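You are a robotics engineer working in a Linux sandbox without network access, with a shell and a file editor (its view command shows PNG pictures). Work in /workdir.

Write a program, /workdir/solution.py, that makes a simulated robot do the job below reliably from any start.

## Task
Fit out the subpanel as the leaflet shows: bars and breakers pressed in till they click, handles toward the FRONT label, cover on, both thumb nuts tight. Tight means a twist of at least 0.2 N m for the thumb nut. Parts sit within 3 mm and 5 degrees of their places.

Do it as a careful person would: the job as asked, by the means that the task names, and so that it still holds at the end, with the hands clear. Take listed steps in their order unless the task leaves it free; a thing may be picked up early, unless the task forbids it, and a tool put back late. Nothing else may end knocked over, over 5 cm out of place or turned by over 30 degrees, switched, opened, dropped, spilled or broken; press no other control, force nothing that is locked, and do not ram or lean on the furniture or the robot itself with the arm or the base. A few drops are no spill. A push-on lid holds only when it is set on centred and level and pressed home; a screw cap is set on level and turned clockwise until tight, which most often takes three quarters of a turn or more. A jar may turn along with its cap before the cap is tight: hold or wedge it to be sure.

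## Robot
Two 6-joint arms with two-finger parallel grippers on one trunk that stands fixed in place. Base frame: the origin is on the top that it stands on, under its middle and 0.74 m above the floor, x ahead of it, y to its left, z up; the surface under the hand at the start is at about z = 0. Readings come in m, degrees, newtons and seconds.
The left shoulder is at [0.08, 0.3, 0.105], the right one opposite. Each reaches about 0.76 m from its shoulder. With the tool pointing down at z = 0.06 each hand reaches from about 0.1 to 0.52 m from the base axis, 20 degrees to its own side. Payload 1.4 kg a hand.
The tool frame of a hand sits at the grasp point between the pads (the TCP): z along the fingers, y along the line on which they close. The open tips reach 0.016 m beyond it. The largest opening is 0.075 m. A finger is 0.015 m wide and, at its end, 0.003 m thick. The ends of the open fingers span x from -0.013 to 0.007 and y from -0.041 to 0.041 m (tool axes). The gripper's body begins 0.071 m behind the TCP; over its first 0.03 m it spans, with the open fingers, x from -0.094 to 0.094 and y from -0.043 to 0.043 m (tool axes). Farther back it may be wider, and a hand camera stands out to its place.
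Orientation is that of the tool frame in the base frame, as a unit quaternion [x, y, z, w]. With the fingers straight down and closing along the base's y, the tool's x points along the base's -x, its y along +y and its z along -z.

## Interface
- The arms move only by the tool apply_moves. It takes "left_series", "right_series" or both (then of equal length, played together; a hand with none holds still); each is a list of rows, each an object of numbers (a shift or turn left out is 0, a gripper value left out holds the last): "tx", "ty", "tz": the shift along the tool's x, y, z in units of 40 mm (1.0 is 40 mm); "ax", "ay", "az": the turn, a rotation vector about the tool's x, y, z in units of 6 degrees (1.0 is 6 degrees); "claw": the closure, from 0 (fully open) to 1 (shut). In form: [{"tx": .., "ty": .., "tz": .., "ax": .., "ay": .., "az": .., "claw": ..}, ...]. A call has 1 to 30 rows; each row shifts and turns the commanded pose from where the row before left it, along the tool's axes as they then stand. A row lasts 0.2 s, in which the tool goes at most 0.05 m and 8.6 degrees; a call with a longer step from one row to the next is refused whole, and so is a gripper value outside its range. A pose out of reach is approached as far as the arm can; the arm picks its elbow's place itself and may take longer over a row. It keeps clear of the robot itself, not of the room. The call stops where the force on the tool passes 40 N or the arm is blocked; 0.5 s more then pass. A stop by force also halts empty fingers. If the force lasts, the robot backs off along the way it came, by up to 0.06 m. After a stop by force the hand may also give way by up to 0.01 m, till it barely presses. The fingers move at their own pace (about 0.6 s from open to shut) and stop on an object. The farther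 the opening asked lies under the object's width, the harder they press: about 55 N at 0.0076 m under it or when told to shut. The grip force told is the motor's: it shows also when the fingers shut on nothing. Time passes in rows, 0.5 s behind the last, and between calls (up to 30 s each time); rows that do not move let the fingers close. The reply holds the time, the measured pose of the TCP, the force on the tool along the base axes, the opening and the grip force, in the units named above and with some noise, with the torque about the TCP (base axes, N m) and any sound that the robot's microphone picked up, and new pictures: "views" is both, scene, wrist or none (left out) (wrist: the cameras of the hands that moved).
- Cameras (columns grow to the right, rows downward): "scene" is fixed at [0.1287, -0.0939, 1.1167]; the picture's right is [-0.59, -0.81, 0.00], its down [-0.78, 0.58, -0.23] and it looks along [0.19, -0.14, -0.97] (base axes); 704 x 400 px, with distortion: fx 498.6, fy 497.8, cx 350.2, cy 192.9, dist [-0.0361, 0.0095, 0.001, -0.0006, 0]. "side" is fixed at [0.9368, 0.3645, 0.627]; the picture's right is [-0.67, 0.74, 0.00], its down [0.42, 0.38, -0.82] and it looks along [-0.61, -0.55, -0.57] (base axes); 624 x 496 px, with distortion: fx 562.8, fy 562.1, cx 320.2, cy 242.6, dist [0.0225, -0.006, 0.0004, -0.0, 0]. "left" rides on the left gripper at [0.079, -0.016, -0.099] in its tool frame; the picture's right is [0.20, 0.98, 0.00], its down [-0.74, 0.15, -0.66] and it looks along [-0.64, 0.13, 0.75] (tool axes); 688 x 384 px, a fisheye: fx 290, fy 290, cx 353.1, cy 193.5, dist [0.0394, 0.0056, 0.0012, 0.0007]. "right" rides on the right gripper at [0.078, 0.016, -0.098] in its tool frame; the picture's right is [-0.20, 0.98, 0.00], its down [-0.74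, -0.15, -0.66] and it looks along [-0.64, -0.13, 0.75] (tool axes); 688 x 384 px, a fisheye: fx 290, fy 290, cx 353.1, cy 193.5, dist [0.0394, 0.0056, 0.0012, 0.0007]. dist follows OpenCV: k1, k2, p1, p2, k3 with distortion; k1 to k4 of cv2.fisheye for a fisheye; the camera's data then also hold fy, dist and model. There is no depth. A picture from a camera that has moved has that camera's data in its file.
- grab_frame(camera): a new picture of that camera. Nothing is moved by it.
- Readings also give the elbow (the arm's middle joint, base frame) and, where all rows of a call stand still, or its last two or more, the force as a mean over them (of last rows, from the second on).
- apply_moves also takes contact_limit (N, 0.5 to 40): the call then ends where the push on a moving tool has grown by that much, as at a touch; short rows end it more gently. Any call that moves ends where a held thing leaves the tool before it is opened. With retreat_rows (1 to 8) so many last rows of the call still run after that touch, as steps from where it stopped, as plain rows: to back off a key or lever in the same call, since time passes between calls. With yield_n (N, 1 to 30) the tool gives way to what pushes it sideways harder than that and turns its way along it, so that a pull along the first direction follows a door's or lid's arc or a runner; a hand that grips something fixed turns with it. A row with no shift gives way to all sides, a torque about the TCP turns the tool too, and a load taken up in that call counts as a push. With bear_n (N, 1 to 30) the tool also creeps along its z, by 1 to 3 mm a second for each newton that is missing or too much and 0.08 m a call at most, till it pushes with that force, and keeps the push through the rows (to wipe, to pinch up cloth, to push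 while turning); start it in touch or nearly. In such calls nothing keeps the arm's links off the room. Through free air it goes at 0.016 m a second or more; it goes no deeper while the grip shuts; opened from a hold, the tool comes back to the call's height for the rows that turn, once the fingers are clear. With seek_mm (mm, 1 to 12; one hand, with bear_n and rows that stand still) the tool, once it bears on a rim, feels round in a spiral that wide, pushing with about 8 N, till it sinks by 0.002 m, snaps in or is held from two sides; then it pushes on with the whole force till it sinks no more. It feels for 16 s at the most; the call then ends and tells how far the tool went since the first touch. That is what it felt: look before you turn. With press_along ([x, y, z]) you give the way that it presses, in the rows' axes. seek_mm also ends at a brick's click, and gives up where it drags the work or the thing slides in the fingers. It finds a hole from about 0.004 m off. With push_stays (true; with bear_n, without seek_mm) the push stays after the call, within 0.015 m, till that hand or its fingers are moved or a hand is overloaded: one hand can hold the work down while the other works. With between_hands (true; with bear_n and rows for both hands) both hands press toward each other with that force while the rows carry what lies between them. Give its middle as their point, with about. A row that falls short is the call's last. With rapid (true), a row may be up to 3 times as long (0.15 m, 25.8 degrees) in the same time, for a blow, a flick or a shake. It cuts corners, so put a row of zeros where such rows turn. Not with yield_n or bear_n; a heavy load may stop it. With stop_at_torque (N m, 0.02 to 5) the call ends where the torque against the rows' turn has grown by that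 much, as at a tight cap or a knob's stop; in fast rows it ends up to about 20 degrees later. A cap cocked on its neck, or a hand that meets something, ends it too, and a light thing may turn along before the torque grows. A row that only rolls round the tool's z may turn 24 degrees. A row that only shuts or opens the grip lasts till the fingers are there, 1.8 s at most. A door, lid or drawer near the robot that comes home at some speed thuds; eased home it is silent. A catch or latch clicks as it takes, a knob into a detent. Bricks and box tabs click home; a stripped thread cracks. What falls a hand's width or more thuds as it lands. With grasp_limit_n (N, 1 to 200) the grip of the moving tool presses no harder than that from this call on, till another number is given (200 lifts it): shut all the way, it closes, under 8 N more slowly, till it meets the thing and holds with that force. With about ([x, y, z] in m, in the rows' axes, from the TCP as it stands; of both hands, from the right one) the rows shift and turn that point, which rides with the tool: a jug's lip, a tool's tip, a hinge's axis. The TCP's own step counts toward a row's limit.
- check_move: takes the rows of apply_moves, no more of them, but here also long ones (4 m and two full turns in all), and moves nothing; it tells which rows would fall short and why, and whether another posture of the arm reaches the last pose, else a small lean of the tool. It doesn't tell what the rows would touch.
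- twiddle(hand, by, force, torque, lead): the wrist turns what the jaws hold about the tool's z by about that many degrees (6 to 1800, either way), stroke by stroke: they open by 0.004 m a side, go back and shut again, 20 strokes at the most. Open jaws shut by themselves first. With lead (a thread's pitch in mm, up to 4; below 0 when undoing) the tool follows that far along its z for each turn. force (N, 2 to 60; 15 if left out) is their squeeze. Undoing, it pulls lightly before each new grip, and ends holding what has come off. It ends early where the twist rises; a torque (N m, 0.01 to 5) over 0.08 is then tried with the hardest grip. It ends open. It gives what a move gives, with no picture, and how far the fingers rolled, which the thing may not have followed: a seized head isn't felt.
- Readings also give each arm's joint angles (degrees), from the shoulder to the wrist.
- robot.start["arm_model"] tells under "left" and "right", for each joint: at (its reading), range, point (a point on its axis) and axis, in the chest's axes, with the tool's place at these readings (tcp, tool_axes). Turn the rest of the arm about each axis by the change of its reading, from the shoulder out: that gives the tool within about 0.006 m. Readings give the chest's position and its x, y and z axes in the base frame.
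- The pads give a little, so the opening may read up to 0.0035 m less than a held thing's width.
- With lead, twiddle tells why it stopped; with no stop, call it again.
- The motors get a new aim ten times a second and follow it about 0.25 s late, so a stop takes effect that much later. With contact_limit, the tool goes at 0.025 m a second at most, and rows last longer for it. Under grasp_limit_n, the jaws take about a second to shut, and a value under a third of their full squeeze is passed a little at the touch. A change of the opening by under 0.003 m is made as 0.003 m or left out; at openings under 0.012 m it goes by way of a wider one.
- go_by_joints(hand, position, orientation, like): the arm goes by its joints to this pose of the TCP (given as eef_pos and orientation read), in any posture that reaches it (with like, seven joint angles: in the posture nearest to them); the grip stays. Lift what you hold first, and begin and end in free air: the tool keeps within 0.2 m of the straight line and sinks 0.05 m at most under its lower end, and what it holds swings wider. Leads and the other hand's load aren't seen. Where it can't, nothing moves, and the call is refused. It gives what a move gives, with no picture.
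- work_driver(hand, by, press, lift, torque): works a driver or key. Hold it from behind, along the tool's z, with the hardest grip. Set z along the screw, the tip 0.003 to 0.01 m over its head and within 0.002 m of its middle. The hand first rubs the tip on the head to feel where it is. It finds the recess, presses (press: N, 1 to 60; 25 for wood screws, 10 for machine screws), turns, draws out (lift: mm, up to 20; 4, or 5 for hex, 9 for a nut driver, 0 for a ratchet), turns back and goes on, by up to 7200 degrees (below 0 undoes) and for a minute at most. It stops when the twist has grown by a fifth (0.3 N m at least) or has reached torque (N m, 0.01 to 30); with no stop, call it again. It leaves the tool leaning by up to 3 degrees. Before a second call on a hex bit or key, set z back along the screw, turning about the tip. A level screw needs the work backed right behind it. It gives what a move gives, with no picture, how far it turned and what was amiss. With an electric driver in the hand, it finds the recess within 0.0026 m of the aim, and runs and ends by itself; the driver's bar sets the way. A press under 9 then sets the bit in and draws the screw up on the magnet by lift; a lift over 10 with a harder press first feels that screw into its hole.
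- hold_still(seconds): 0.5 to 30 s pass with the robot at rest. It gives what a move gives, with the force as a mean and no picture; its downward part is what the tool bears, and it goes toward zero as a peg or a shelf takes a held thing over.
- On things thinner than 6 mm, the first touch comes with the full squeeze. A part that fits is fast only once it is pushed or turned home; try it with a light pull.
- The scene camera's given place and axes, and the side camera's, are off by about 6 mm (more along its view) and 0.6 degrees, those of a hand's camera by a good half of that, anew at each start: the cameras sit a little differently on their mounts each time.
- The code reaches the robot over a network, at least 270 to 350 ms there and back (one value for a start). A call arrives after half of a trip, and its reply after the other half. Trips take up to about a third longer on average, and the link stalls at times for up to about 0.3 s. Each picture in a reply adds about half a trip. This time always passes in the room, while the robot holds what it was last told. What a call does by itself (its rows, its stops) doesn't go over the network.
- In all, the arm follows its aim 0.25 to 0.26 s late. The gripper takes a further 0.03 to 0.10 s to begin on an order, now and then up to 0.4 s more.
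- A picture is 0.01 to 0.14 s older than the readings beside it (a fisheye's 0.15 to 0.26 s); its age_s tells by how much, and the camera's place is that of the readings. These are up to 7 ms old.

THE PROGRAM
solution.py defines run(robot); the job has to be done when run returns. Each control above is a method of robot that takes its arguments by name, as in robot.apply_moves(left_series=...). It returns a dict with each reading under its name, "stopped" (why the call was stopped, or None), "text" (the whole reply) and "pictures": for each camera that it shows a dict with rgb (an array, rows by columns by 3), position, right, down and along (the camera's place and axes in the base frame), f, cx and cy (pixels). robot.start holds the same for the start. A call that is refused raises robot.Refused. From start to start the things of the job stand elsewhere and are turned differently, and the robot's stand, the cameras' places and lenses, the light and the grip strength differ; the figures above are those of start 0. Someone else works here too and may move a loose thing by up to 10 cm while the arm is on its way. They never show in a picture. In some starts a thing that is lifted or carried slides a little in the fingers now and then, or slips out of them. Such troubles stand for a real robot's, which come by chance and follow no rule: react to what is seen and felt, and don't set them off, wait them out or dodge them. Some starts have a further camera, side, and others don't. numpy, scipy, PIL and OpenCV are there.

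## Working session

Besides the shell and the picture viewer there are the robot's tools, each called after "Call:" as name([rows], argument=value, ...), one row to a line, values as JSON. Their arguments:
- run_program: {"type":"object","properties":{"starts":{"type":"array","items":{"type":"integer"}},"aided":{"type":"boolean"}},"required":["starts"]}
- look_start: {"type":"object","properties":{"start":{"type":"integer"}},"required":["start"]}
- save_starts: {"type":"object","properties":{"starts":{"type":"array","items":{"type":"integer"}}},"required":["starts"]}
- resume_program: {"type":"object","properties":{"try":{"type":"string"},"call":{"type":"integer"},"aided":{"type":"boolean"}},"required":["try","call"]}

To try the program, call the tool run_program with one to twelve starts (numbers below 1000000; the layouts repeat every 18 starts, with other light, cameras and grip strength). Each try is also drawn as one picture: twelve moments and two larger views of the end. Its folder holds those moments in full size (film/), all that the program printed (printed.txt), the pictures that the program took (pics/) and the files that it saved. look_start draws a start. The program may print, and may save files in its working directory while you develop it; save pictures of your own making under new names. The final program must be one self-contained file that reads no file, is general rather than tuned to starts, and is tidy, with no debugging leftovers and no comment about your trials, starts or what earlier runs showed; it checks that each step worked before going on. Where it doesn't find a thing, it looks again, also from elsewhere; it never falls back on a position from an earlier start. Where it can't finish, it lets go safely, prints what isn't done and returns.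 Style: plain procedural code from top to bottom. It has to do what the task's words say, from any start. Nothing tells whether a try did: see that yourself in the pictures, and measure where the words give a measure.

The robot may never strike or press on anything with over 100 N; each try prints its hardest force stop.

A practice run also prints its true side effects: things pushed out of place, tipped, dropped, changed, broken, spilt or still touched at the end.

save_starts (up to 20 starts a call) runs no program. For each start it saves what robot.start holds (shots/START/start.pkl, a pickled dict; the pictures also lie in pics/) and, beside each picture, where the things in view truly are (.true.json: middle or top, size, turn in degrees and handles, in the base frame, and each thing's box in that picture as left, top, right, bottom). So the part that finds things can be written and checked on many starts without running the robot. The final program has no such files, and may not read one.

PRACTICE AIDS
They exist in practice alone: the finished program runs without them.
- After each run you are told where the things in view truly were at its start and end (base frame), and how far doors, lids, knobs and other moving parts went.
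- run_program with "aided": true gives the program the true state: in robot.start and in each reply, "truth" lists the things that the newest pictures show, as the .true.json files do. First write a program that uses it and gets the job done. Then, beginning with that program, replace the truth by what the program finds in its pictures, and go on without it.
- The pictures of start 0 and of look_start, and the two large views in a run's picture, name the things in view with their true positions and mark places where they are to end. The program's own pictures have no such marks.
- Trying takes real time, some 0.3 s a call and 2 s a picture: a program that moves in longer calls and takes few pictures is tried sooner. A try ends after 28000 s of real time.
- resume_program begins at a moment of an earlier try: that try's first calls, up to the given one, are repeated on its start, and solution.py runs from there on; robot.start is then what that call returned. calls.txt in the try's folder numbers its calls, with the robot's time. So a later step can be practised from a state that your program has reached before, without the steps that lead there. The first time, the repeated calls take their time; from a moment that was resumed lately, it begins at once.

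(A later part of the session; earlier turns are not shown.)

```bash
cd /workdir; cat src/55_motion.py src/60_grasps.py
```

```text
# ---------------------------------------------------------------- moving

UNLOADED = np.zeros(6)
DOWNWARD = np.array([0, 0, -1.0, 0, 0, 0])


class Setback(Exception):
    """A step did not go as planned."""


def claw_for(width):
    return float(np.clip(1 - width / 0.075, 0, 1))


def keep_above(place, radius):
    """Leave room for a stray part around a place till the table has been surveyed again."""
    room.update(fixed=np.maximum(room["fixed"], draw_blocks([pillar(place, radius, 0.1)])), surveyed=False)


def lose(thing):
    """Give up a thing's place."""
    keep_above(where(thing)[:2, 3], 0.13 + thing["shape"]["radius"])
    for other in things:
        other["lost"] |= other is thing or other["parent"] is thing
    for arm in arms.values():
        if arm["holds"] is thing:
            arm["holds"] = None
            reset_frame(thing, None, where(thing), MODEL_ERROR)


def follow(arm, reply):
    """Take in a reply. Where the robot has dropped the pose that it was told, aim on from where it stands."""
    take_readings(reply)
    if reply["stopped"]:
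        arm.update(aim=read_tool(reply, arm["hand"]), adrift=True)
    elif "out of reach" in reply["text"]:
        arm.update(aim=forward(arm["hand"], arm["joints"] + arm["sag"]), adrift=True)
    for sound in re.findall("snap|click|pop", " ".join(re.findall("heard:.*", reply["text"]))):
        arm["latched"] = sound != "pop"
    if arm["holds"] and arm["width"] < 0.5 * arm["grasp"]["width"]:
        lose(arm["holds"])
        raise Setback("a part has slipped out of the fingers")


def send(robot, arm, aims, claw=None, still=0, **options):
    """Command the tool through these poses, one row each. Returns the last reply."""
    rows = []
    for aim in [*aims, *[aims[-1] if len(aims) else arm["aim"]] * still]:
        twist = to_twist(inv(arm["aim"]) @ aim)
        rows.append(dict(zip(("tx", "ty", "tz", "ax", "ay", "az"),
                             map(float, np.r_[twist[:3] / 0.04, np.degrees(twist[3:]) / 6]))))
        arm["aim"] = aim
    if claw is not None:
        rows[0]["claw"] = claw
    while rows:
        now, rows = rows[:30], rows[30:]
        reply = robot.apply_moves(**{arm["hand"] + "_series": now}, **options)
        follow(arm, reply)
        if reply["stopped"] or "out of reach" in reply["text"]:
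            break
    return reply


def paced(arm, commands, step):
    """Poses for joint commands, spaced evenly by at most a step a row and eased at both ends."""
    start = inverse(arm["hand"], arm["aim"])
    path = np.r_[[start if np.isfinite(start).all() else arm["joints"]], commands]
    path = np.concatenate([path[:1]] + [np.linspace(a, b, int(np.abs(b - a).max() / 3) + 2)[1:]
                                        for a, b in zip(path, path[1:])])
    poses = forward(arm["hand"], path)
    moves = np.array([apart(a, b) for a, b in zip(poses, poses[1:])])
    length = np.r_[0, np.cumsum(np.maximum(moves[:, 0] / step, moves[:, 1] / min(7.5, 400 * step)) + 1e-9)]
    strides = np.r_[0.5, np.ones(int(length[-1])), 0.5, 0.2]
    marks = np.cumsum(strides) / strides.sum() * length[-1]
    return forward(arm["hand"], np.array([np.interp(marks, length, column) for column in path.T]).T)


def move(robot, arm, way, step=0.035, load=None, **options):
    """Take the joints through these readings, making up for their sag and friction.

    With load (force and torque about the TCP in base axes, one or one for each reading) the tool bears on what
    it touches. Without, it is in free air, and how far it falls short is remembered as sag.
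    """
    way = np.atleast_2d(way)
    if not np.isfinite(way).all():
        raise Setback("a pose is out of reach")
    heading = np.clip(np.diff(np.r_[[arm["joints"]], way], axis=0) / 0.04, -1, 1)
    commands = way + arm["sag"] + STICTION * heading
    if load is not None:
        commands = commands + load @ jacobian(arm["hand"], way[-1]) / STIFFNESS
    commands = np.clip(commands, JOINT_LOW + (0, 0, 15, 0, 0, 0) + 0.3, JOINT_HIGH - 0.3)
    reply = send(robot, arm, paced(arm, commands, step), **options)
    if load is None and not reply["stopped"]:
        miss = commands[-1] - STICTION * heading[-1] - arm["sag"] - arm["joints"]
        arm["sag"] = np.clip(arm["sag"] + miss * np.abs(heading[-1]) * (np.abs(miss).max() < 5), -5, 5)
        arm["adrift"] |= np.abs(miss).max() > 2.5
    return reply


def glide(robot, arm, goal, step=0.012, **options):
    """Move the tool straight to a pose."""
    way = joints_for(arm, between(where(arm), goal))
    if room_in_joints(way[-1]) < -2:
        raise Setback("a pose is out of reach")
    return move(robot, arm, way[np.isfinite(way).all(1)], step, **options)


def lift(robot, arm, rise, **options):
    """Raise the tool straight up, leaning it only as far as the joints demand."""
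    here = where(arm)
    way = [raised(arm, here, height) for height in np.linspace(0, rise, int(rise / 0.012) + 2)[1:]]
    return move(robot, arm, [joints for joints in way if joints is not None] or arm["joints"], 0.015, **options)


def realign(robot, arm):
    """Tell an arm in free air its aim outright, since a stop leaves that aim known only roughly."""
    aim = arm["aim"]
    try:
        reply = robot.go_by_joints(hand=arm["hand"], position=aim[:3, 3].tolist(), like=list(arm["told"]),
                                   orientation=Rotation.from_matrix(aim[:3, :3]).as_quat().tolist())
    except robot.Refused:
        return
    arm["adrift"] = False
    follow(arm, reply)
    arm["sag"] = np.clip(np.nan_to_num(inverse(arm["hand"], aim) - arm["joints"]), -2, 2)


def travel(robot, arm, goal, rise=0.0, **options):
    """Take the tool to a pose, or to so much above it, by a way that is clear of everything."""
    if arm["adrift"]:
        realign(robot, arm)
    way = find_way(arm, goal, rise)
    if way is None:
        raise Setback("no clear way was found")
    reply = move(robot, arm, way, **options)
    if reply["stopped"]:
        raise Setback("the arm was stopped on its way: " + str(reply["stopped"]))
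    if apart(where(arm), tool_at(arm, way[-1]))[0] > 0.04:
        raise Setback("the arm did not get to where it was sent")
    return reply


def slack_of(thing):
    """How far a thing may have slid, in the fingers or on what it rests on, since it was last seen."""
    if is_held(thing):
        return about_tcp(thing["pose"], 3, 0.3, 3, 0.3 if thing["kind"] in BARS else 1, 6, 1)
    turn = 0.01 if is_round(thing["kind"], where(thing)) else 0.25 / thing["shape"]["radius"]
    return on_table(where(thing), 4, turn) + spread(1, 1, 1.5, turn / 4, turn / 4, 0.01)


def is_central(thing, camera):
    """Whether a thing lies well within a hand camera's view."""
    x, y, z = transform(relative(thing, camera)[0], thing["shape"]["middle"])
    return abs(x) < 1.3 * z + thing["shape"]["radius"] / 3 and abs(y) < 0.6 * z + thing["shape"]["radius"] / 3


def look(robot, arm, wanted=()):
    """Take a picture with the hand's camera and learn from all that it shows. Returns it and the wanted fits."""
    picture = send(robot, arm, [], still=1, views="wrist")["pictures"][arm["hand"]]
    camera = cameras[arm["hand"]]
    if not arm["holds"] and arm["width"] > 0.01:
        sight(picture, camera, arm)
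    fits = [sight(picture, camera, thing, slack_of(thing)) for thing in wanted]
    fits = [fit if not fit or fit["good"] else sight(picture, camera, thing, 12 * slack_of(thing))
            for thing, fit in zip(wanted, fits)]
    others = [t for t in things if not t["lost"] and not any(t is w for w in wanted) and is_central(t, camera)]
    for thing in sorted(others, key=lambda t: norm(relative(t, camera)[0][:3, 3]) / t["shape"]["radius"])[:4 - len(wanted)]:
        sight(picture, camera, thing)
    return picture, fits


# ---------------------------------------------------------------- grasps and seats

FINGERTIP = 0.0156
BARS = ("brass", "silver")


def depths_inside(shape, points):
    """How deep each point lies in a shape; negative outside."""
    return np.max([-(points @ s["planes"][:, :3].T + s["planes"][:, 3]).max(-1) for s in shape["solids"]], 0)


def grasps_about(kind, pinch, width, tilts, depths, final=-1):
    """Grasps that close along the y axis of a frame in the part, tilted about it, each as deep as it may go.

    Those tilted by no more than final will do to set the part into its seat.
    """
    grasps, opening = [], min(width + 0.017, 0.075)
    fingers = hand_points("right", opening)
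    for tilt, flip in itertools.product(tilts, (0, 180)):
        for depth in depths if abs(tilt) < 20 or kind in PAINT else depths[-1:]:
            pose = pinch @ spin(Y, tilt) @ spin(Z, flip) @ DOWN @ shift(z=depth / 1000 - FINGERTIP)
            if depths_inside(SHAPES[kind], transform(pose, fingers)).max() < -0.0019:
                grasps.append({"pose": pose, "width": width, "opening": opening, "final": abs(tilt) <= final,
                               "steep": abs(tilt) > 15})
                break
    return grasps


def grasps_for(kind):
    steep = [s * t for s in (-1, 1) for t in (10, 20, 30, 36, 42, 48, 55)]
    if kind in PAINT:
        width = 2 * SHAPES[kind]["points"][:, X].max()
        nose = grasps_about(kind, shift(z=0.0505), 0.044, [0, *steep, -70, 70, -90, 90], (8, 7, 6, 5, 4), 0)
        for grasp in nose[:2]:  # higher and off the middle, so that the fingers' flare clears the next breaker
            grasp["pose"] = grasp["pose"] @ shift(0.0035, 0, -0.0015)
        flanks = grasps_about(kind, shift(z=0.03) @ spin(Z, 90), width, range(-180, 180, 45), (6,))
        for s, (y, height) in itertools.product((-1, 1), ((0.014, 0.056), (0.0315, 0.04), (-0.0315, 0.04))):
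            pinch = shift(s * (width / 2 - 0.0118), y, height / 2) @ spin(X, 90) @ spin(Y, s * 90)
            flanks += grasps_about(kind, pinch, height, (0, -25, 25), (5,))
        return nose + flanks
    if kind == "nut":
        return (grasps_about(kind, shift(z=0.01), 0.025, (0, -12, 12, -24, 24, -48, 48, -90, 90), (5, 3), 0)
                + grasps_about(kind, shift(z=0.01), 0.025, (-138, 138, 180), (0,)))
    if kind == "cover":
        return [grasp for y in (-0.0585, 0.0585)
                for grasp in grasps_about(kind, shift(0, y, 0.011), 0.012, (0,), (5,), 0)]
    return (grasps_about(kind, shift(z=0.009), 0.01, [0, *steep, -140, 140, 180], (4, 2), 30)
            + grasps_about(kind, shift(0.0055, 0, 0.0082) @ spin(X, 90), 0.0165,
                           [side + t for side in (0, 180) for t in (0, *steep)], (3, 0)))


def list_seats():
    """Where each part belongs in the enclosure, in the order of the leaflet's steps."""
    places = [("brass", 0, shift(-0.03, -0.062, 0.0302)), ("silver", 0, shift(0.03, 0.062, 0.0302))]
    slots = 0
    for colour in BREAKER_ROW:
        wide = 2 if colour == "green" else 1
        places.append((colour, 1, shift((slots + wide / 2 - 6) * SLOT_PITCH / 1000, 0, 0.01)))
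        slots += wide
    places += [("cover", 2, shift(z=0.052)), ("nut", 3, shift(-0.15, -0.064, 0.055)), ("nut", 3, shift(0.15, 0.064, 0.055))]
    return [{"kind": kind, "step": step, "pose": pose, "part": None, "done": False, "failures": []}
            for kind, step, pose in places]


GRASPS = {kind: [{**grasp, "number": number} for number, grasp in enumerate(grasps_for(kind))]
          for kind in SHAPES if kind != "enclosure"}
```

```bash
cd /workdir; cat src/65_finding.py src/67_fallen.py
```

```text
# ---------------------------------------------------------------- finding things

POLE = np.array([-0.02, 0.0])


def stances_for(kind):
    """The poses in which a thing can rest on the table, the usual ones first."""
    turns = [np.eye(4)]
    if kind in PAINT:
        turns += [spin(Y, 90), spin(Y, -90), spin(X, 90), spin(X, -90)]
    elif kind in BARS:
        turns += [spin(X, 90), spin(X, 180), spin(Y, 90), spin(Y, -90)]
    elif kind == "nut":
        turns += [spin(X, 180), spin(Y, 90)]
    corners = [transform(turn, SHAPES[kind]["points"]) for turn in turns]
    return [shift(*-(c.max(0) + c.min(0))[:2] / 2, -c[:, Z].min()) @ turn for turn, c in zip(turns, corners)]


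def levelled(pose, stance):
    """The pose flat on the table, in this stance, that is nearest to a pose."""
    level = pose @ inv(stance)
    return shift(*level[:2, 3]) @ spin(Z, np.degrees(np.arctan2(level[1, 0], level[0, 0]))) @ stance


def is_round(kind, pose):
    """Whether a thing that rests so looks the same however it is turned on the table."""
    return kind == "nut" and abs(pose[Z, Z]) > 0.7


STANCES = {kind: stances_for(kind) for kind in SHAPES}


def misfit(seen, colour):
    """From 0 to 1: how unlike a colour, in light or shade, are the colours seen (relative to the table's)."""
    wanted = np.asarray(colour, np.float32) / np.float32(TABLE)
    light, wanted_light = seen.mean(-1, keepdims=True), wanted.mean(-1, keepdims=True)
    tint, wanted_tint = (seen - light) / (light + 0.15), (wanted - wanted_light) / (wanted_light + 0.15)
    share = (tint * wanted_tint).sum(-1, keepdims=True) / ((wanted_tint ** 2).sum(-1, keepdims=True) + 1e-6)
    off_tint = norm(tint - np.clip(share, 0.55, 1.3) * wanted_tint, axis=-1)
    lighter = np.log((light + 0.1) / (wanted_light + 0.1))
    off_light = np.maximum(-lighter - 0.65, (lighter - 0.25) * (wanted_light < 0.5))[..., 0]
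    return np.clip(np.maximum((off_tint - 0.08) / 0.22, off_light / 0.3), 0, 1)


def robot_spheres(camera):
    """Centres, in the camera's frame, and radii of spheres that cover the robot, save the camera's own hand."""
    spheres = [(*POLE, 0.02, 0.065)]
    for hand, arm in arms.items():
        chain = [link[:3, 3] for link in arm["parent"]["pose"] @ np.array(links(hand, arm["joints"]))]
        spheres += [(x, 0.3 * SIDE[hand] + y, 0, 0.035) for x in (0.025, 0.06) for y in np.linspace(-0.09, 0.09, 7)]
        joints = [chain[0] * (1, 1, 0), *chain[1:5]][:4 if camera["parent"] is arm else 5]
        spheres += [(*p, 0.06) for a, b in zip(joints, joints[1:]) for p in np.linspace(a, b, 7)]
        if camera["parent"] is not arm:
            spheres += [(*p, 0.025) for p in transform(where(arm), hand_points(hand, arm["width"])[::2])]
    spheres = np.array(spheres)
    centres = transform(inv(where(camera)), spheres[:, :3])
    outside = norm(centres, axis=1) > 1.2 * spheres[:, 3]
    return centres[outside], spheres[outside, 3]


def compare(picture, camera, without=()):
    """Set a picture against what is known: for each pixel, its colour and how far that is unexplained."""
    height, width = picture["rgb"].shape[:2]
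    pixels = np.stack(np.meshgrid(np.arange(width), np.arange(height)), -1).reshape(-1, 2).astype(float)
    rays, scene, eye = sight_lines(picture, pixels), scenery(camera, without), where(camera)
    depth, body, _, colour, _ = map(np.concatenate, zip(*(cast(scene, some) for some in np.array_split(rays, 12))))
    places = transform(eye, rays * depth[:, None])
    shown = in_picture(picture, pixels, 1) & (np.abs(places[:, :2] - (0.4, 0)) < (0.5, 0.85)).all(1) & (body != 0) & (body != 1)
    for sphere in zip(*robot_spheres(camera)):
        shown &= ~passes_near(rays, sphere[0][None], sphere[1])[:, 0]
    colours = cv2.GaussianBlur(picture["rgb"].astype(np.float32), (0, 0), 0.7).reshape(-1, 3)
    bare = colours[shown & (body < 0) & (np.abs(places[:, :2] - (0.3, 0)) < (0.25, 0.4)).all(1)]
    bare = bare if len(bare) > 500 else colours
    low, high = np.quantile(bare.sum(1), (0.5, 0.85))
    seen = colours / np.median(bare[(bare.sum(1) >= low) & (bare.sum(1) <= high)], 0)
    odd = misfit(seen, colour * np.where(body < 0, 1.15, 1)[:, None]) * shown
    return {"picture": picture, "camera": camera, "scene": scene, "eye": eye, "size": (height, width), "pixels": pixels,
            "rays": rays, "depth": depth, "body": body, "places": places, "shown": shown, "seen": seen, "odd": odd,
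            "grain": max(1.5, 0.0035 * picture["f"] / eye[Z, 3]), "merits": {}}


def top_view(shape, stance):
    """Some points of a shape that show from above, their colours, and a ring round it at its foot and top."""
    corners = transform(stance, shape["points"])
    spots = np.random.default_rng(0).uniform(corners.min(0), corners.max(0), (1500, 3))
    eye = shift(z=3.0) @ DOWN
    rays = transform(inv(eye), spots)
    rays /= norm(rays, axis=1, keepdims=True)
    coarse = {"shape": assemble([s for s in shape["solids"] if s["radius"] > 0.009])}
    depth, body, _, colour, _ = cast({"table": inv(eye), "bodies": [(coarse, inv(eye) @ stance)]}, rays)
    chosen = []
    for paint in np.unique(colour[body == 0], axis=0):
        alike = np.flatnonzero((body == 0) & (colour == paint).all(1))
        chosen += list(alike[:round(np.sqrt(len(alike)) * 0.8)])
    points = transform(eye, rays[chosen] * depth[chosen, None])
    border = np.array([(x, y) for x in (-1, -0.5, 0, 0.5, 1) for y in (-1, -0.5, 0, 0.5, 1) if 0.5 < abs(x * y) + max(abs(x), abs(y)) < 2])
    border = border[np.abs(border).max(1) == 1] * (corners.max(0)[:2] + 0.006)
    rings = [np.c_[border, np.full(len(border), z)] for z in (0, np.median(points[:, Z]))]
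    return np.concatenate([points, *rings]), colour[chosen]


def pixel_numbers(view, points):
    """Where points of the base frame fall in a view's arrays; the corner pixel stands for all outside."""
    pixels = np.rint(project(view["picture"], transform(inv(view["eye"]), points))).astype(int)
    return np.where(in_picture(view["picture"], pixels, 1), pixels @ (1, view["size"][1]), 0)


def free_of_solids(view, margin):
    """Which pixels lie more than a margin from every known thing and from every patch of plainly odd colour."""
    taken = ((view["body"] >= 0) | (view["odd"] > 0.9) | ~view["shown"]).reshape(view["size"]).astype(np.uint8)
    taken = cv2.morphologyEx(taken, cv2.MORPH_OPEN, np.ones((int(2 * view["grain"]) | 1,) * 2))
    return cv2.dilate(taken, np.ones((int(2 * margin) | 1,) * 2)) == 0


def busy(view):
    """From 0 to 1 for each pixel on the open table: how much fine detail it has."""
    light, grain = view["seen"].mean(1).reshape(view["size"]).astype(np.float32), view["grain"]
    soft = cv2.GaussianBlur(light, (0, 0), grain)
    detail = cv2.GaussianBlur(np.abs(light - soft) / (soft + 0.1), (0, 0), grain / 2)
    return (np.clip(detail / 0.06, 0, 1) * free_of_solids(view, 2 * grain)).ravel()


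def silvery(view):
    """From 0 to 1 for each pixel on the open table: how clearly it is in a narrow streak that is bluer than around."""
    colours, grain = 150 * view["seen"].reshape(*view["size"], 3).astype(np.float32), view["grain"]
    blue = cv2.GaussianBlur(blueness(colours), (0, 0), grain / 3) * free_of_solids(view, 3)
    blue -= cv2.morphologyEx(blue, cv2.MORPH_OPEN, np.ones((int(7 * grain) | 1,) * 2))
    return (np.clip((blue - 0.01) / 0.03, 0, 1) * free_of_solids(view, 3)).ravel()


def merit(view, colour):
    """For each pixel, how much speaks for a new surface of this colour there."""
    colour = tuple(colour)
    if colour not in view["merits"]:
        news = 0.2 * busy(view) + 0.9 * silvery(view) if colour == SILVER else view["odd"]
        view["merits"][colour] = (news - 1.6 * misfit(view["seen"], colour)) * view["shown"]
    return view["merits"][colour]


def rough_scores(view, guess, poses):
    """How well the colours seen suit a guess's top view at each of these poses: 1 at best."""
    points, colours = guess["top"]
    numbers = pixel_numbers(view, transform(poses, points).reshape(-1, 3)).reshape(len(poses), -1).T
    inside = sum(merit(view, colour)[row] for colour, row in zip(colours, numbers))
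    around = np.maximum(merit(view, guess["main colour"])[numbers[len(colours):]], 0).reshape(2, -1, len(poses))
    return inside / len(guess["telling"]) - 0.8 * around.min(0).mean(0)


def guesses_for(view, kind, shape, stance, places):
    """The places and turns at which a thing in this stance might lie, judged by colour alone."""
    points, colours = top_view(shape, stance)
    telling = np.flatnonzero((misfit(colours / TABLE, TABLE) > 0.5) | (kind == "silver") & (colours == SILVER).all(1))
    anchor = telling[norm(points[telling, :2], axis=1).argmin()]
    guess = {"kind": kind, "shape": shape, "stance": stance, "top": (points, colours), "telling": telling,
             "main colour": np.median(colours[telling], 0)}
    anchors = np.c_[places, np.full(len(places), points[anchor, Z])]
    places = places[merit(view, colours[anchor])[pixel_numbers(view, anchors)] > 0.4]
    if not len(places):
        return []
    count = 1 if is_round(kind, stance) else 72 if shape["radius"] > 0.1 else 36
    turns = spin(Z, np.arange(count) * 360 / count) @ shift(*-points[anchor, :2])
    scores = np.block([[rough_scores(view, guess, shift(*some.T) @ turn)
                        for some in np.array_split(places, len(places) // 2000 + 1)] for turn in turns])
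    guesses = []
    for quarter in np.array_split(np.arange(count), min(count, 4)):
        best, turn = scores[quarter].max(0), quarter[scores[quarter].argmax(0)]
        for _ in range(14):
            i = best.argmax()
            if best[i] > 0.25:
                guesses.append({**guess, "pose": shift(*places[i]) @ turns[turn[i]], "score": best[i]})
                best[norm(places - places[i], axis=1) < 0.02] = 0
    return guesses


def cover_up(view, shape, pose):
    """The pixels at which a shape with this pose in the camera would show, with its depth and colour there."""
    near = np.flatnonzero(passes_near(view["rays"], transform(pose, shape["middle"])[None], shape["radius"])[:, 0])
    depth, body, part, colour, normal = cast({**view["scene"], "bodies": [({"shape": shape}, pose)]}, view["rays"][near])
    colour[shape["radii"][part] * view["picture"]["f"] < 3 * depth] = shape["solids"][0]["colour"]
    colour[(colour == SILVER).all(1) & (normal @ view["scene"]["table"][:3, Z] < 0.7)] = TABLE
    shows = (body == 0) & (depth < view["depth"][near]) & view["shown"][near]
    return near[shows], depth[shows], colour[shows], shows.sum() / max((body == 0).sum(), 1)


def try_guess(view, guess):
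    """Fit a guess's edges, then reckon how much of the picture it explains. None if too little of it shows."""
    pose = guess["pose"] @ guess["stance"]
    turn = 0.01 if is_round(guess["kind"], pose) else 3 if guess["shape"]["radius"] > 0.1 else 6
    prior = on_table(pose, 3.5, turn) + spread(1.5, 1.5, 1.5, 0.7, 0.7, 0.7)
    fit = fit_pose(view["picture"], view["scene"], guess, inv(view["eye"]) @ pose, prior)
    if not fit:
        return None
    pixels, depth, colour, share = cover_up(view, guess["shape"], fit["pose"])
    corners = project(view["picture"], transform(fit["pose"], guess["shape"]["points"]))
    if share * in_picture(view["picture"], corners).mean() ** 2 < 0.65:
        return None
    wrong = misfit(view["seen"][pixels], colour)
    gains, telling = view["odd"][pixels] - wrong, misfit(colour / TABLE, TABLE)
    if guess["kind"] == "silver":
        telling = (colour == SILVER).all(1)
        gains = telling * (1.6 * np.maximum(merit(view, SILVER)[pixels], 0) - 0.6)
    return {**guess, **fit, "pixels": pixels, "depth": depth, "wrong": wrong, "gain": gains.sum(), "telling": telling.sum()}


def times_refuted(kind, pose):
    return sum(other == kind and norm(place - pose[:2, 3]) < 0.03 for other, place in room["refuted"])


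def is_convincing(view, found):
    """Whether a find fits well enough, the better the odder its stance, and stands clear of the known things."""
    shape, pose = found["shape"], levelled(view["eye"] @ found["pose"], found["stance"])
    needed = {"enclosure": 0.42, "cover": 0.55, "silver": 0.45}.get(found["kind"], 0.66) + 0.12 * (likelihood(found) == 0)
    needed += 0.05 * times_refuted(found["kind"], pose)
    if found["kind"] in ("enclosure", "cover"):
        coloured = found["wrong"].mean() < 0.35
    else:
        coloured = found["gain"] > 0.4 * found["telling"]
    core = 0.7 * shape["points"] + 0.3 * shape["middle"]
    under = map_things()[cells(transform(pose, core))]
    return found["support"] > needed and coloured and np.mean(under > 0.004) < 0.25


def identify(view, kind, pose):
    """Breakers differ only on top: the colour, and the turn from this pose in the camera, that suit the picture best."""
    options = [(kind, 0)] + [(other, turn) for other in sorted(set(wanted_kinds())) for turn in (0, 180)
                             if kind in PAINT and family(other) == family(kind)]
    gains = []
    for other, turn in options:
        pixels, _, colour, _ = cover_up(view, SHAPES[other], pose @ spin(Z, turn))
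        gains.append((view["odd"][pixels] - misfit(view["seen"][pixels], colour)).sum())
    gains[0] += 5 + 0.002 * len(pixels)
    return options[np.argmax(gains)]


def adopt(view, found):
    """Add a find to the known things, set flat on the table, and mark its pixels as explained."""
    kind, turn = identify(view, found["kind"], found["pose"])
    pose = levelled(view["eye"] @ found["pose"], found["stance"]) @ spin(Z, turn)
    thing = next((t for t in things if t["kind"] == kind and t["lost"] and not t["seated"]), None)
    if thing is None:
        thing = new_frame(None, pose, MODEL_ERROR, kind=kind, shape=SHAPES[kind], lost=True, seated=False, failures=[])
        things.append(thing)
    reset_frame(thing, None, pose, on_table(pose, 8, 0.01 if is_round(kind, pose) else 3))
    thing["fallen"] = False
    for other in things:
        other["lost"] &= other is not thing and not (other["parent"] is thing and other["seated"])
    room["ground"].append(pose[:2, 3])
    sight(view["picture"], view["camera"], thing)
    view["scene"] = scenery(view["camera"])
    for key, values in (("odd", found["wrong"]), ("depth", found["depth"]), ("body", len(things) + 1)):
        view[key][found["pixels"]] = values
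    view["merits"] = {}
    return thing


def loose_parts():
    return [t for t in things if not t["lost"] and not t["seated"] and t["kind"] != "enclosure"]


def family(kind):
    """The narrow breakers differ in little but their handles' colour, so one may be taken for another."""
    return "breaker" if kind in PAINT and kind != "green" else kind


def wanted_kinds():
    return [seat["kind"] for seat in seats if not seat["part"]]


def missing_kinds():
    """The kinds of which something may yet have to be found."""
    known, wanted = [family(part["kind"]) for part in loose_parts()], wanted_kinds()
    short = {kind for kind in wanted if known.count(family(kind)) < [*map(family, wanted)].count(family(kind))}
    return sorted(short) + ["enclosure"] * (not enclosure())


def enclosure():
    return next((t for t in things if t["kind"] == "enclosure" and not t["lost"]), None)


def places_around(middle, reach, step):
    spans = [np.arange(m - r, m + r, step) for m, r in zip(middle, np.broadcast_to(reach, 2))]
    return np.stack(np.meshgrid(*spans), -1).reshape(-1, 2)


def likelihood(guess):
    """Parts mostly stand upright, sometimes lie on a side, and only seldom rest otherwise."""
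    x, y, z = np.round(guess["stance"][Z, :3])
    on_side = x if guess["kind"] in PAINT else y * (guess["kind"] in BARS)
    return 1.0 if z > 0 else 0.5 * abs(on_side)


def may_rest(kind, stance):
    """Whether a stance is worth looking for: the odd ones once a part was lost, a bar on end only if it was left so."""
    lost = [where(thing) for thing in things if thing["lost"] and thing["kind"] == kind]
    if kind in BARS and abs(stance[Z, X]) > 0.9:
        return any(pose[Z, :3] @ stance[Z, :3] > 0.9 for pose in lost)
    return bool(lost) or len(room["in vain"]) > 20 or likelihood({"kind": kind, "stance": stance}) > 0


def all_guesses(view, kinds, places):
    return [guess for kind in sorted(set(kinds)) for stance in STANCES[kind] if may_rest(kind, stance)
            for guess in guesses_for(view, kind, SHAPES[kind], stance, places)]


def promise(guess):
    return guess["score"] + 0.5 * likelihood(guess)


def find(view, kinds, places):
    """Look among these places for missing things of these kinds, the plainest first."""
    guesses = all_guesses(view, set(kinds) & set(missing_kinds()), places)
    for _ in range(20):
        guesses = sorted((g for g in guesses if g["kind"] in missing_kinds() and g["score"] > 0.25), key=promise, reverse=True)
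        if not guesses:
            return
        reach = 0.4 * guesses[0]["shape"]["radius"] + 0.006
        near = [g for g in guesses if norm(g["pose"][:2, 3] - guesses[0]["pose"][:2, 3]) < reach]
        rivals = [g for k, g in enumerate(near) if sum(other["stance"] is g["stance"] for other in near[:k]) < 2][:8]
        guesses = [g for g in guesses if not any(g is rival for rival in rivals)]
        finds = [found for found in (try_guess(view, rival) for rival in rivals) if found]
        size = max([len(found["pixels"]) for found in finds], default=1)
        best = max(finds, key=lambda f: f["gain"] / size + f["support"] + 0.2 * likelihood(f), default=None)
        if best and is_convincing(view, best):
            adopt(view, best)
            for guess in guesses:
                guess["score"] = rough_scores(view, guess, guess["pose"][None])[0]
# ---------------------------------------------------------------- finding a part that has fallen onto other things
# It may lie in any pose, so many poses are tried, and improved, against several views at once.

TUMBLED = spread(2, 2, 2, 3, 3, 3)


def aspect(picture, shape, turn, random):
    """How a shape looks when turned so: points on its faces, with colour and area, and points on its edges."""
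    distance = 0.15 + 2 * shape["radius"]
    pose = shift(z=distance) @ turn @ shift(*-shape["middle"])
    frame, background = {"shape": shape}, {"table": shift(z=9.0) @ DOWN, "bodies": []}
    rays = np.c_[random.uniform(-1, 1, (2500, 2)) * shape["radius"], np.full(2500, distance)]
    rays /= norm(rays, axis=1, keepdims=True)
    depth, body, _, colour, _ = cast({**background, "bodies": [(frame, pose)]}, rays)
    hits = np.flatnonzero(body == 0)
    share = (colour[hits, :1] == colour[hits, 0]).sum(1) ** 0.5
    chosen = random.choice(len(hits), 48, p=1 / share / (1 / share).sum())
    areas = share[chosen] / share[chosen].sum() * 4 * len(hits) / len(rays)
    chosen, edges = hits[chosen], outline(picture, background, frame, pose, 1.5)
    rim = random.choice(len(edges["points"]), 64, len(edges["points"]) < 64)
    return {"way": turn[Z, :3], "faces": transform(inv(pose), rays[chosen] * depth[chosen, None]), "areas": areas,
            "colours": colour[chosen], "edges": edges["points"][rim], "across": edges["across"][rim] @ turn[:2, :3],
            "length": len(edges["points"]) * 1.5 * distance / picture["f"] / shape["radius"]}


def aspects_of(picture, shape):
    """The aspects of a shape from all round, with its colours numbered. Areas and lengths go by its radius."""
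    random, steps = np.random.default_rng(0), np.arange(0.5, 160)
    turns = spin(X, np.degrees(np.arccos(1 - steps / 80))) @ spin(Z, 137.5 * steps)
    every = [aspect(picture, shape, turn, random) for turn in turns]
    aspects = {key: np.array([one[key] for one in every]) for key in every[0]}
    palette, numbers = np.unique(aspects["colours"].reshape(-1, 3), axis=0, return_inverse=True)
    return {**aspects, "palette": palette, "colours": numbers.reshape(len(turns), -1), "shape": shape}


def blurred(view, palette, blur):
    """A view with the merit of each colour, and the slope of the brightness, at every pixel and at this blur."""
    merits = [(view["odd"] - 1.6 * misfit(view["seen"], colour)) * view["shown"] for colour in palette]
    merits = [cv2.GaussianBlur(np.float32(sharp).reshape(view["size"]), (0, 0), blur / 2).ravel() for sharp in merits]
    slopes = colour_slopes({"rgb": view["picture"]["rgb"]}, blur).reshape(-1, 2, 4)[..., :3].sum(-1)
    return {**view, "merits": np.array(merits), "slopes": slopes}


def meet_view(view, points):
    """The pixels of points given in the camera's frame, their numbers in the view, and which of them would show."""
    pixels = project(view["picture"], points)
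    numbers = np.where(in_picture(view["picture"], pixels, 1), np.rint(pixels).astype(int) @ (1, view["size"][1]), 0)
    return pixels, numbers, view["shown"][numbers] & (norm(points, axis=-1) < view["depth"][numbers] + 0.004)


def agreement(view, aspects, poses):
    """For each pose of a part: how far its colours explain a blurred view, and its edges are found there."""
    poses = inv(view["eye"]) @ poses
    ways = np.einsum("ki,kij->kj", transform(poses, [aspects["shape"]["middle"]])[:, 0], poses[:, :3, :3])
    k = (ways @ aspects["way"].T).argmax(1)
    _, numbers, shows = meet_view(view, transform(poses, aspects["faces"][k]))
    explained = (view["merits"][aspects["colours"][k], numbers] * shows * aspects["areas"][k]).sum(1)
    pixels, numbers, shows = meet_view(view, transform(poses, aspects["edges"][k]))
    across = project(view["picture"], transform(poses, aspects["edges"][k] + 0.001 * aspects["across"][k])) - pixels
    slopes = view["slopes"][numbers]
    sharpness = np.abs((slopes * across).sum(-1)) / (norm(across, axis=-1) + 1e-9)
    found = np.minimum(sharpness / 0.3, 1) * (sharpness / (norm(slopes, axis=-1) + 1e-9)) ** 4
    return explained + ((0.14 * found - 0.04) * shows).mean(1) * aspects["length"][k]


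def pose_scores(views, aspects, poses):
    return np.concatenate([np.mean([agreement(view, aspects, some) for view in views], 0)
                           for some in np.array_split(poses, len(poses) // 1000 + 1)])


def random_turns(random, sigmas):
    """Pure turns, each by a random rotation vector of about this size in degrees."""
    turns = np.tile(np.eye(4), (len(sigmas), 1, 1))
    turns[:, :3, :3] = Rotation.from_rotvec(random.normal(size=(len(sigmas), 3)) * sigmas, degrees=True).as_matrix()
    return turns


def first_poses(views, aspects, part, place, random):
    """Poses around a place that rest on what is known there.

    Some are any way round, with the part's most telling colour where the views show it; some are much as it last was.
    """
    colour = PAINT.get(part["kind"], part["shape"]["solids"][0]["colour"])
    spots = places_around(place, 0.14, 0.004)
    spots = np.concatenate([np.c_[spots, np.full(len(spots), z)] for z in np.arange(0.002, 0.12, 0.004)])
    votes = np.zeros(len(spots))
    for view in views:
        _, numbers, shows = meet_view(view, transform(inv(view["eye"]), spots))
        votes += np.maximum(blurred(view, [colour], 3)["merits"][0, numbers], -0.3) * shows
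    spots, marks = spots[np.argsort(-votes)], aspects["faces"][(aspects["palette"][aspects["colours"]] == colour).all(-1)]
    points, heights = random.choice(aspects["faces"].reshape(-1, 3), 150), map_things()
    lowest, highest, poses = -widen(-heights, 0.004), widen(heights, 0.008), []
    for _ in range(20):
        marked = (shift(*spots[(600 * random.random(2000) ** 2).astype(int)].T)
                  @ random_turns(random, np.full((2000, 3), 500)) @ shift(*-random.choice(marks, 2000).T))
        poses += [marked[(headroom(lowest, marked, points) > -0.007) & (headroom(highest, marked, points) < 0.008)]]
        moves = shift(*(place - where(part)[:2, 3] + 0.05 * random.normal(size=(400, 2))).T)
        poses += [moves @ where(part) @ random_turns(random, np.tile((18, 8, 15), (400, 1)))]
        poses[-1][:, Z, 3] -= headroom(heights, poses[-1], points)
    return np.concatenate(poses)


def likeliest_pose(views, part, place):
    """The pose of a lost part, around a place, that suits the views best; and its score."""
    random, shape = np.random.default_rng(len(room["refuted"])), part["shape"]
    aspects = aspects_of(views[-1]["picture"], shape)
    poses = first_poses(views, aspects, part, place, random)
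    for count, variants, rounds, blur in ((400, 8, 4, 5), (130, 12, 6, 3), (40, 20, 8, 2), (10, 40, 10, 1.3)):
        soft = [blurred(view, aspects["palette"], blur) for view in views]
        poses = poses[np.argsort(-pose_scores(soft, aspects, poses))[:count]]
        for _ in range(rounds):
            sizes = 0.0012 * blur * random.random((count * variants, 1)) * (random.random((count * variants, 6)) < 0.5)
            sizes[::variants] = 0
            pivots = shift(*random.choice(shape["points"], len(sizes)).T)
            turns = pivots @ random_turns(random, np.degrees(sizes[:, 3:] / shape["radius"])) @ inv(pivots)
            tries = np.repeat(poses, variants, 0) @ shift(*random.normal(0, sizes[:, :3]).T) @ turns
            scores = pose_scores(soft, aspects, tries).reshape(count, variants)
            poses = tries[np.arange(count) * variants + scores.argmax(1)]
    return poses[scores.max(1).argmax()], scores.max()
```

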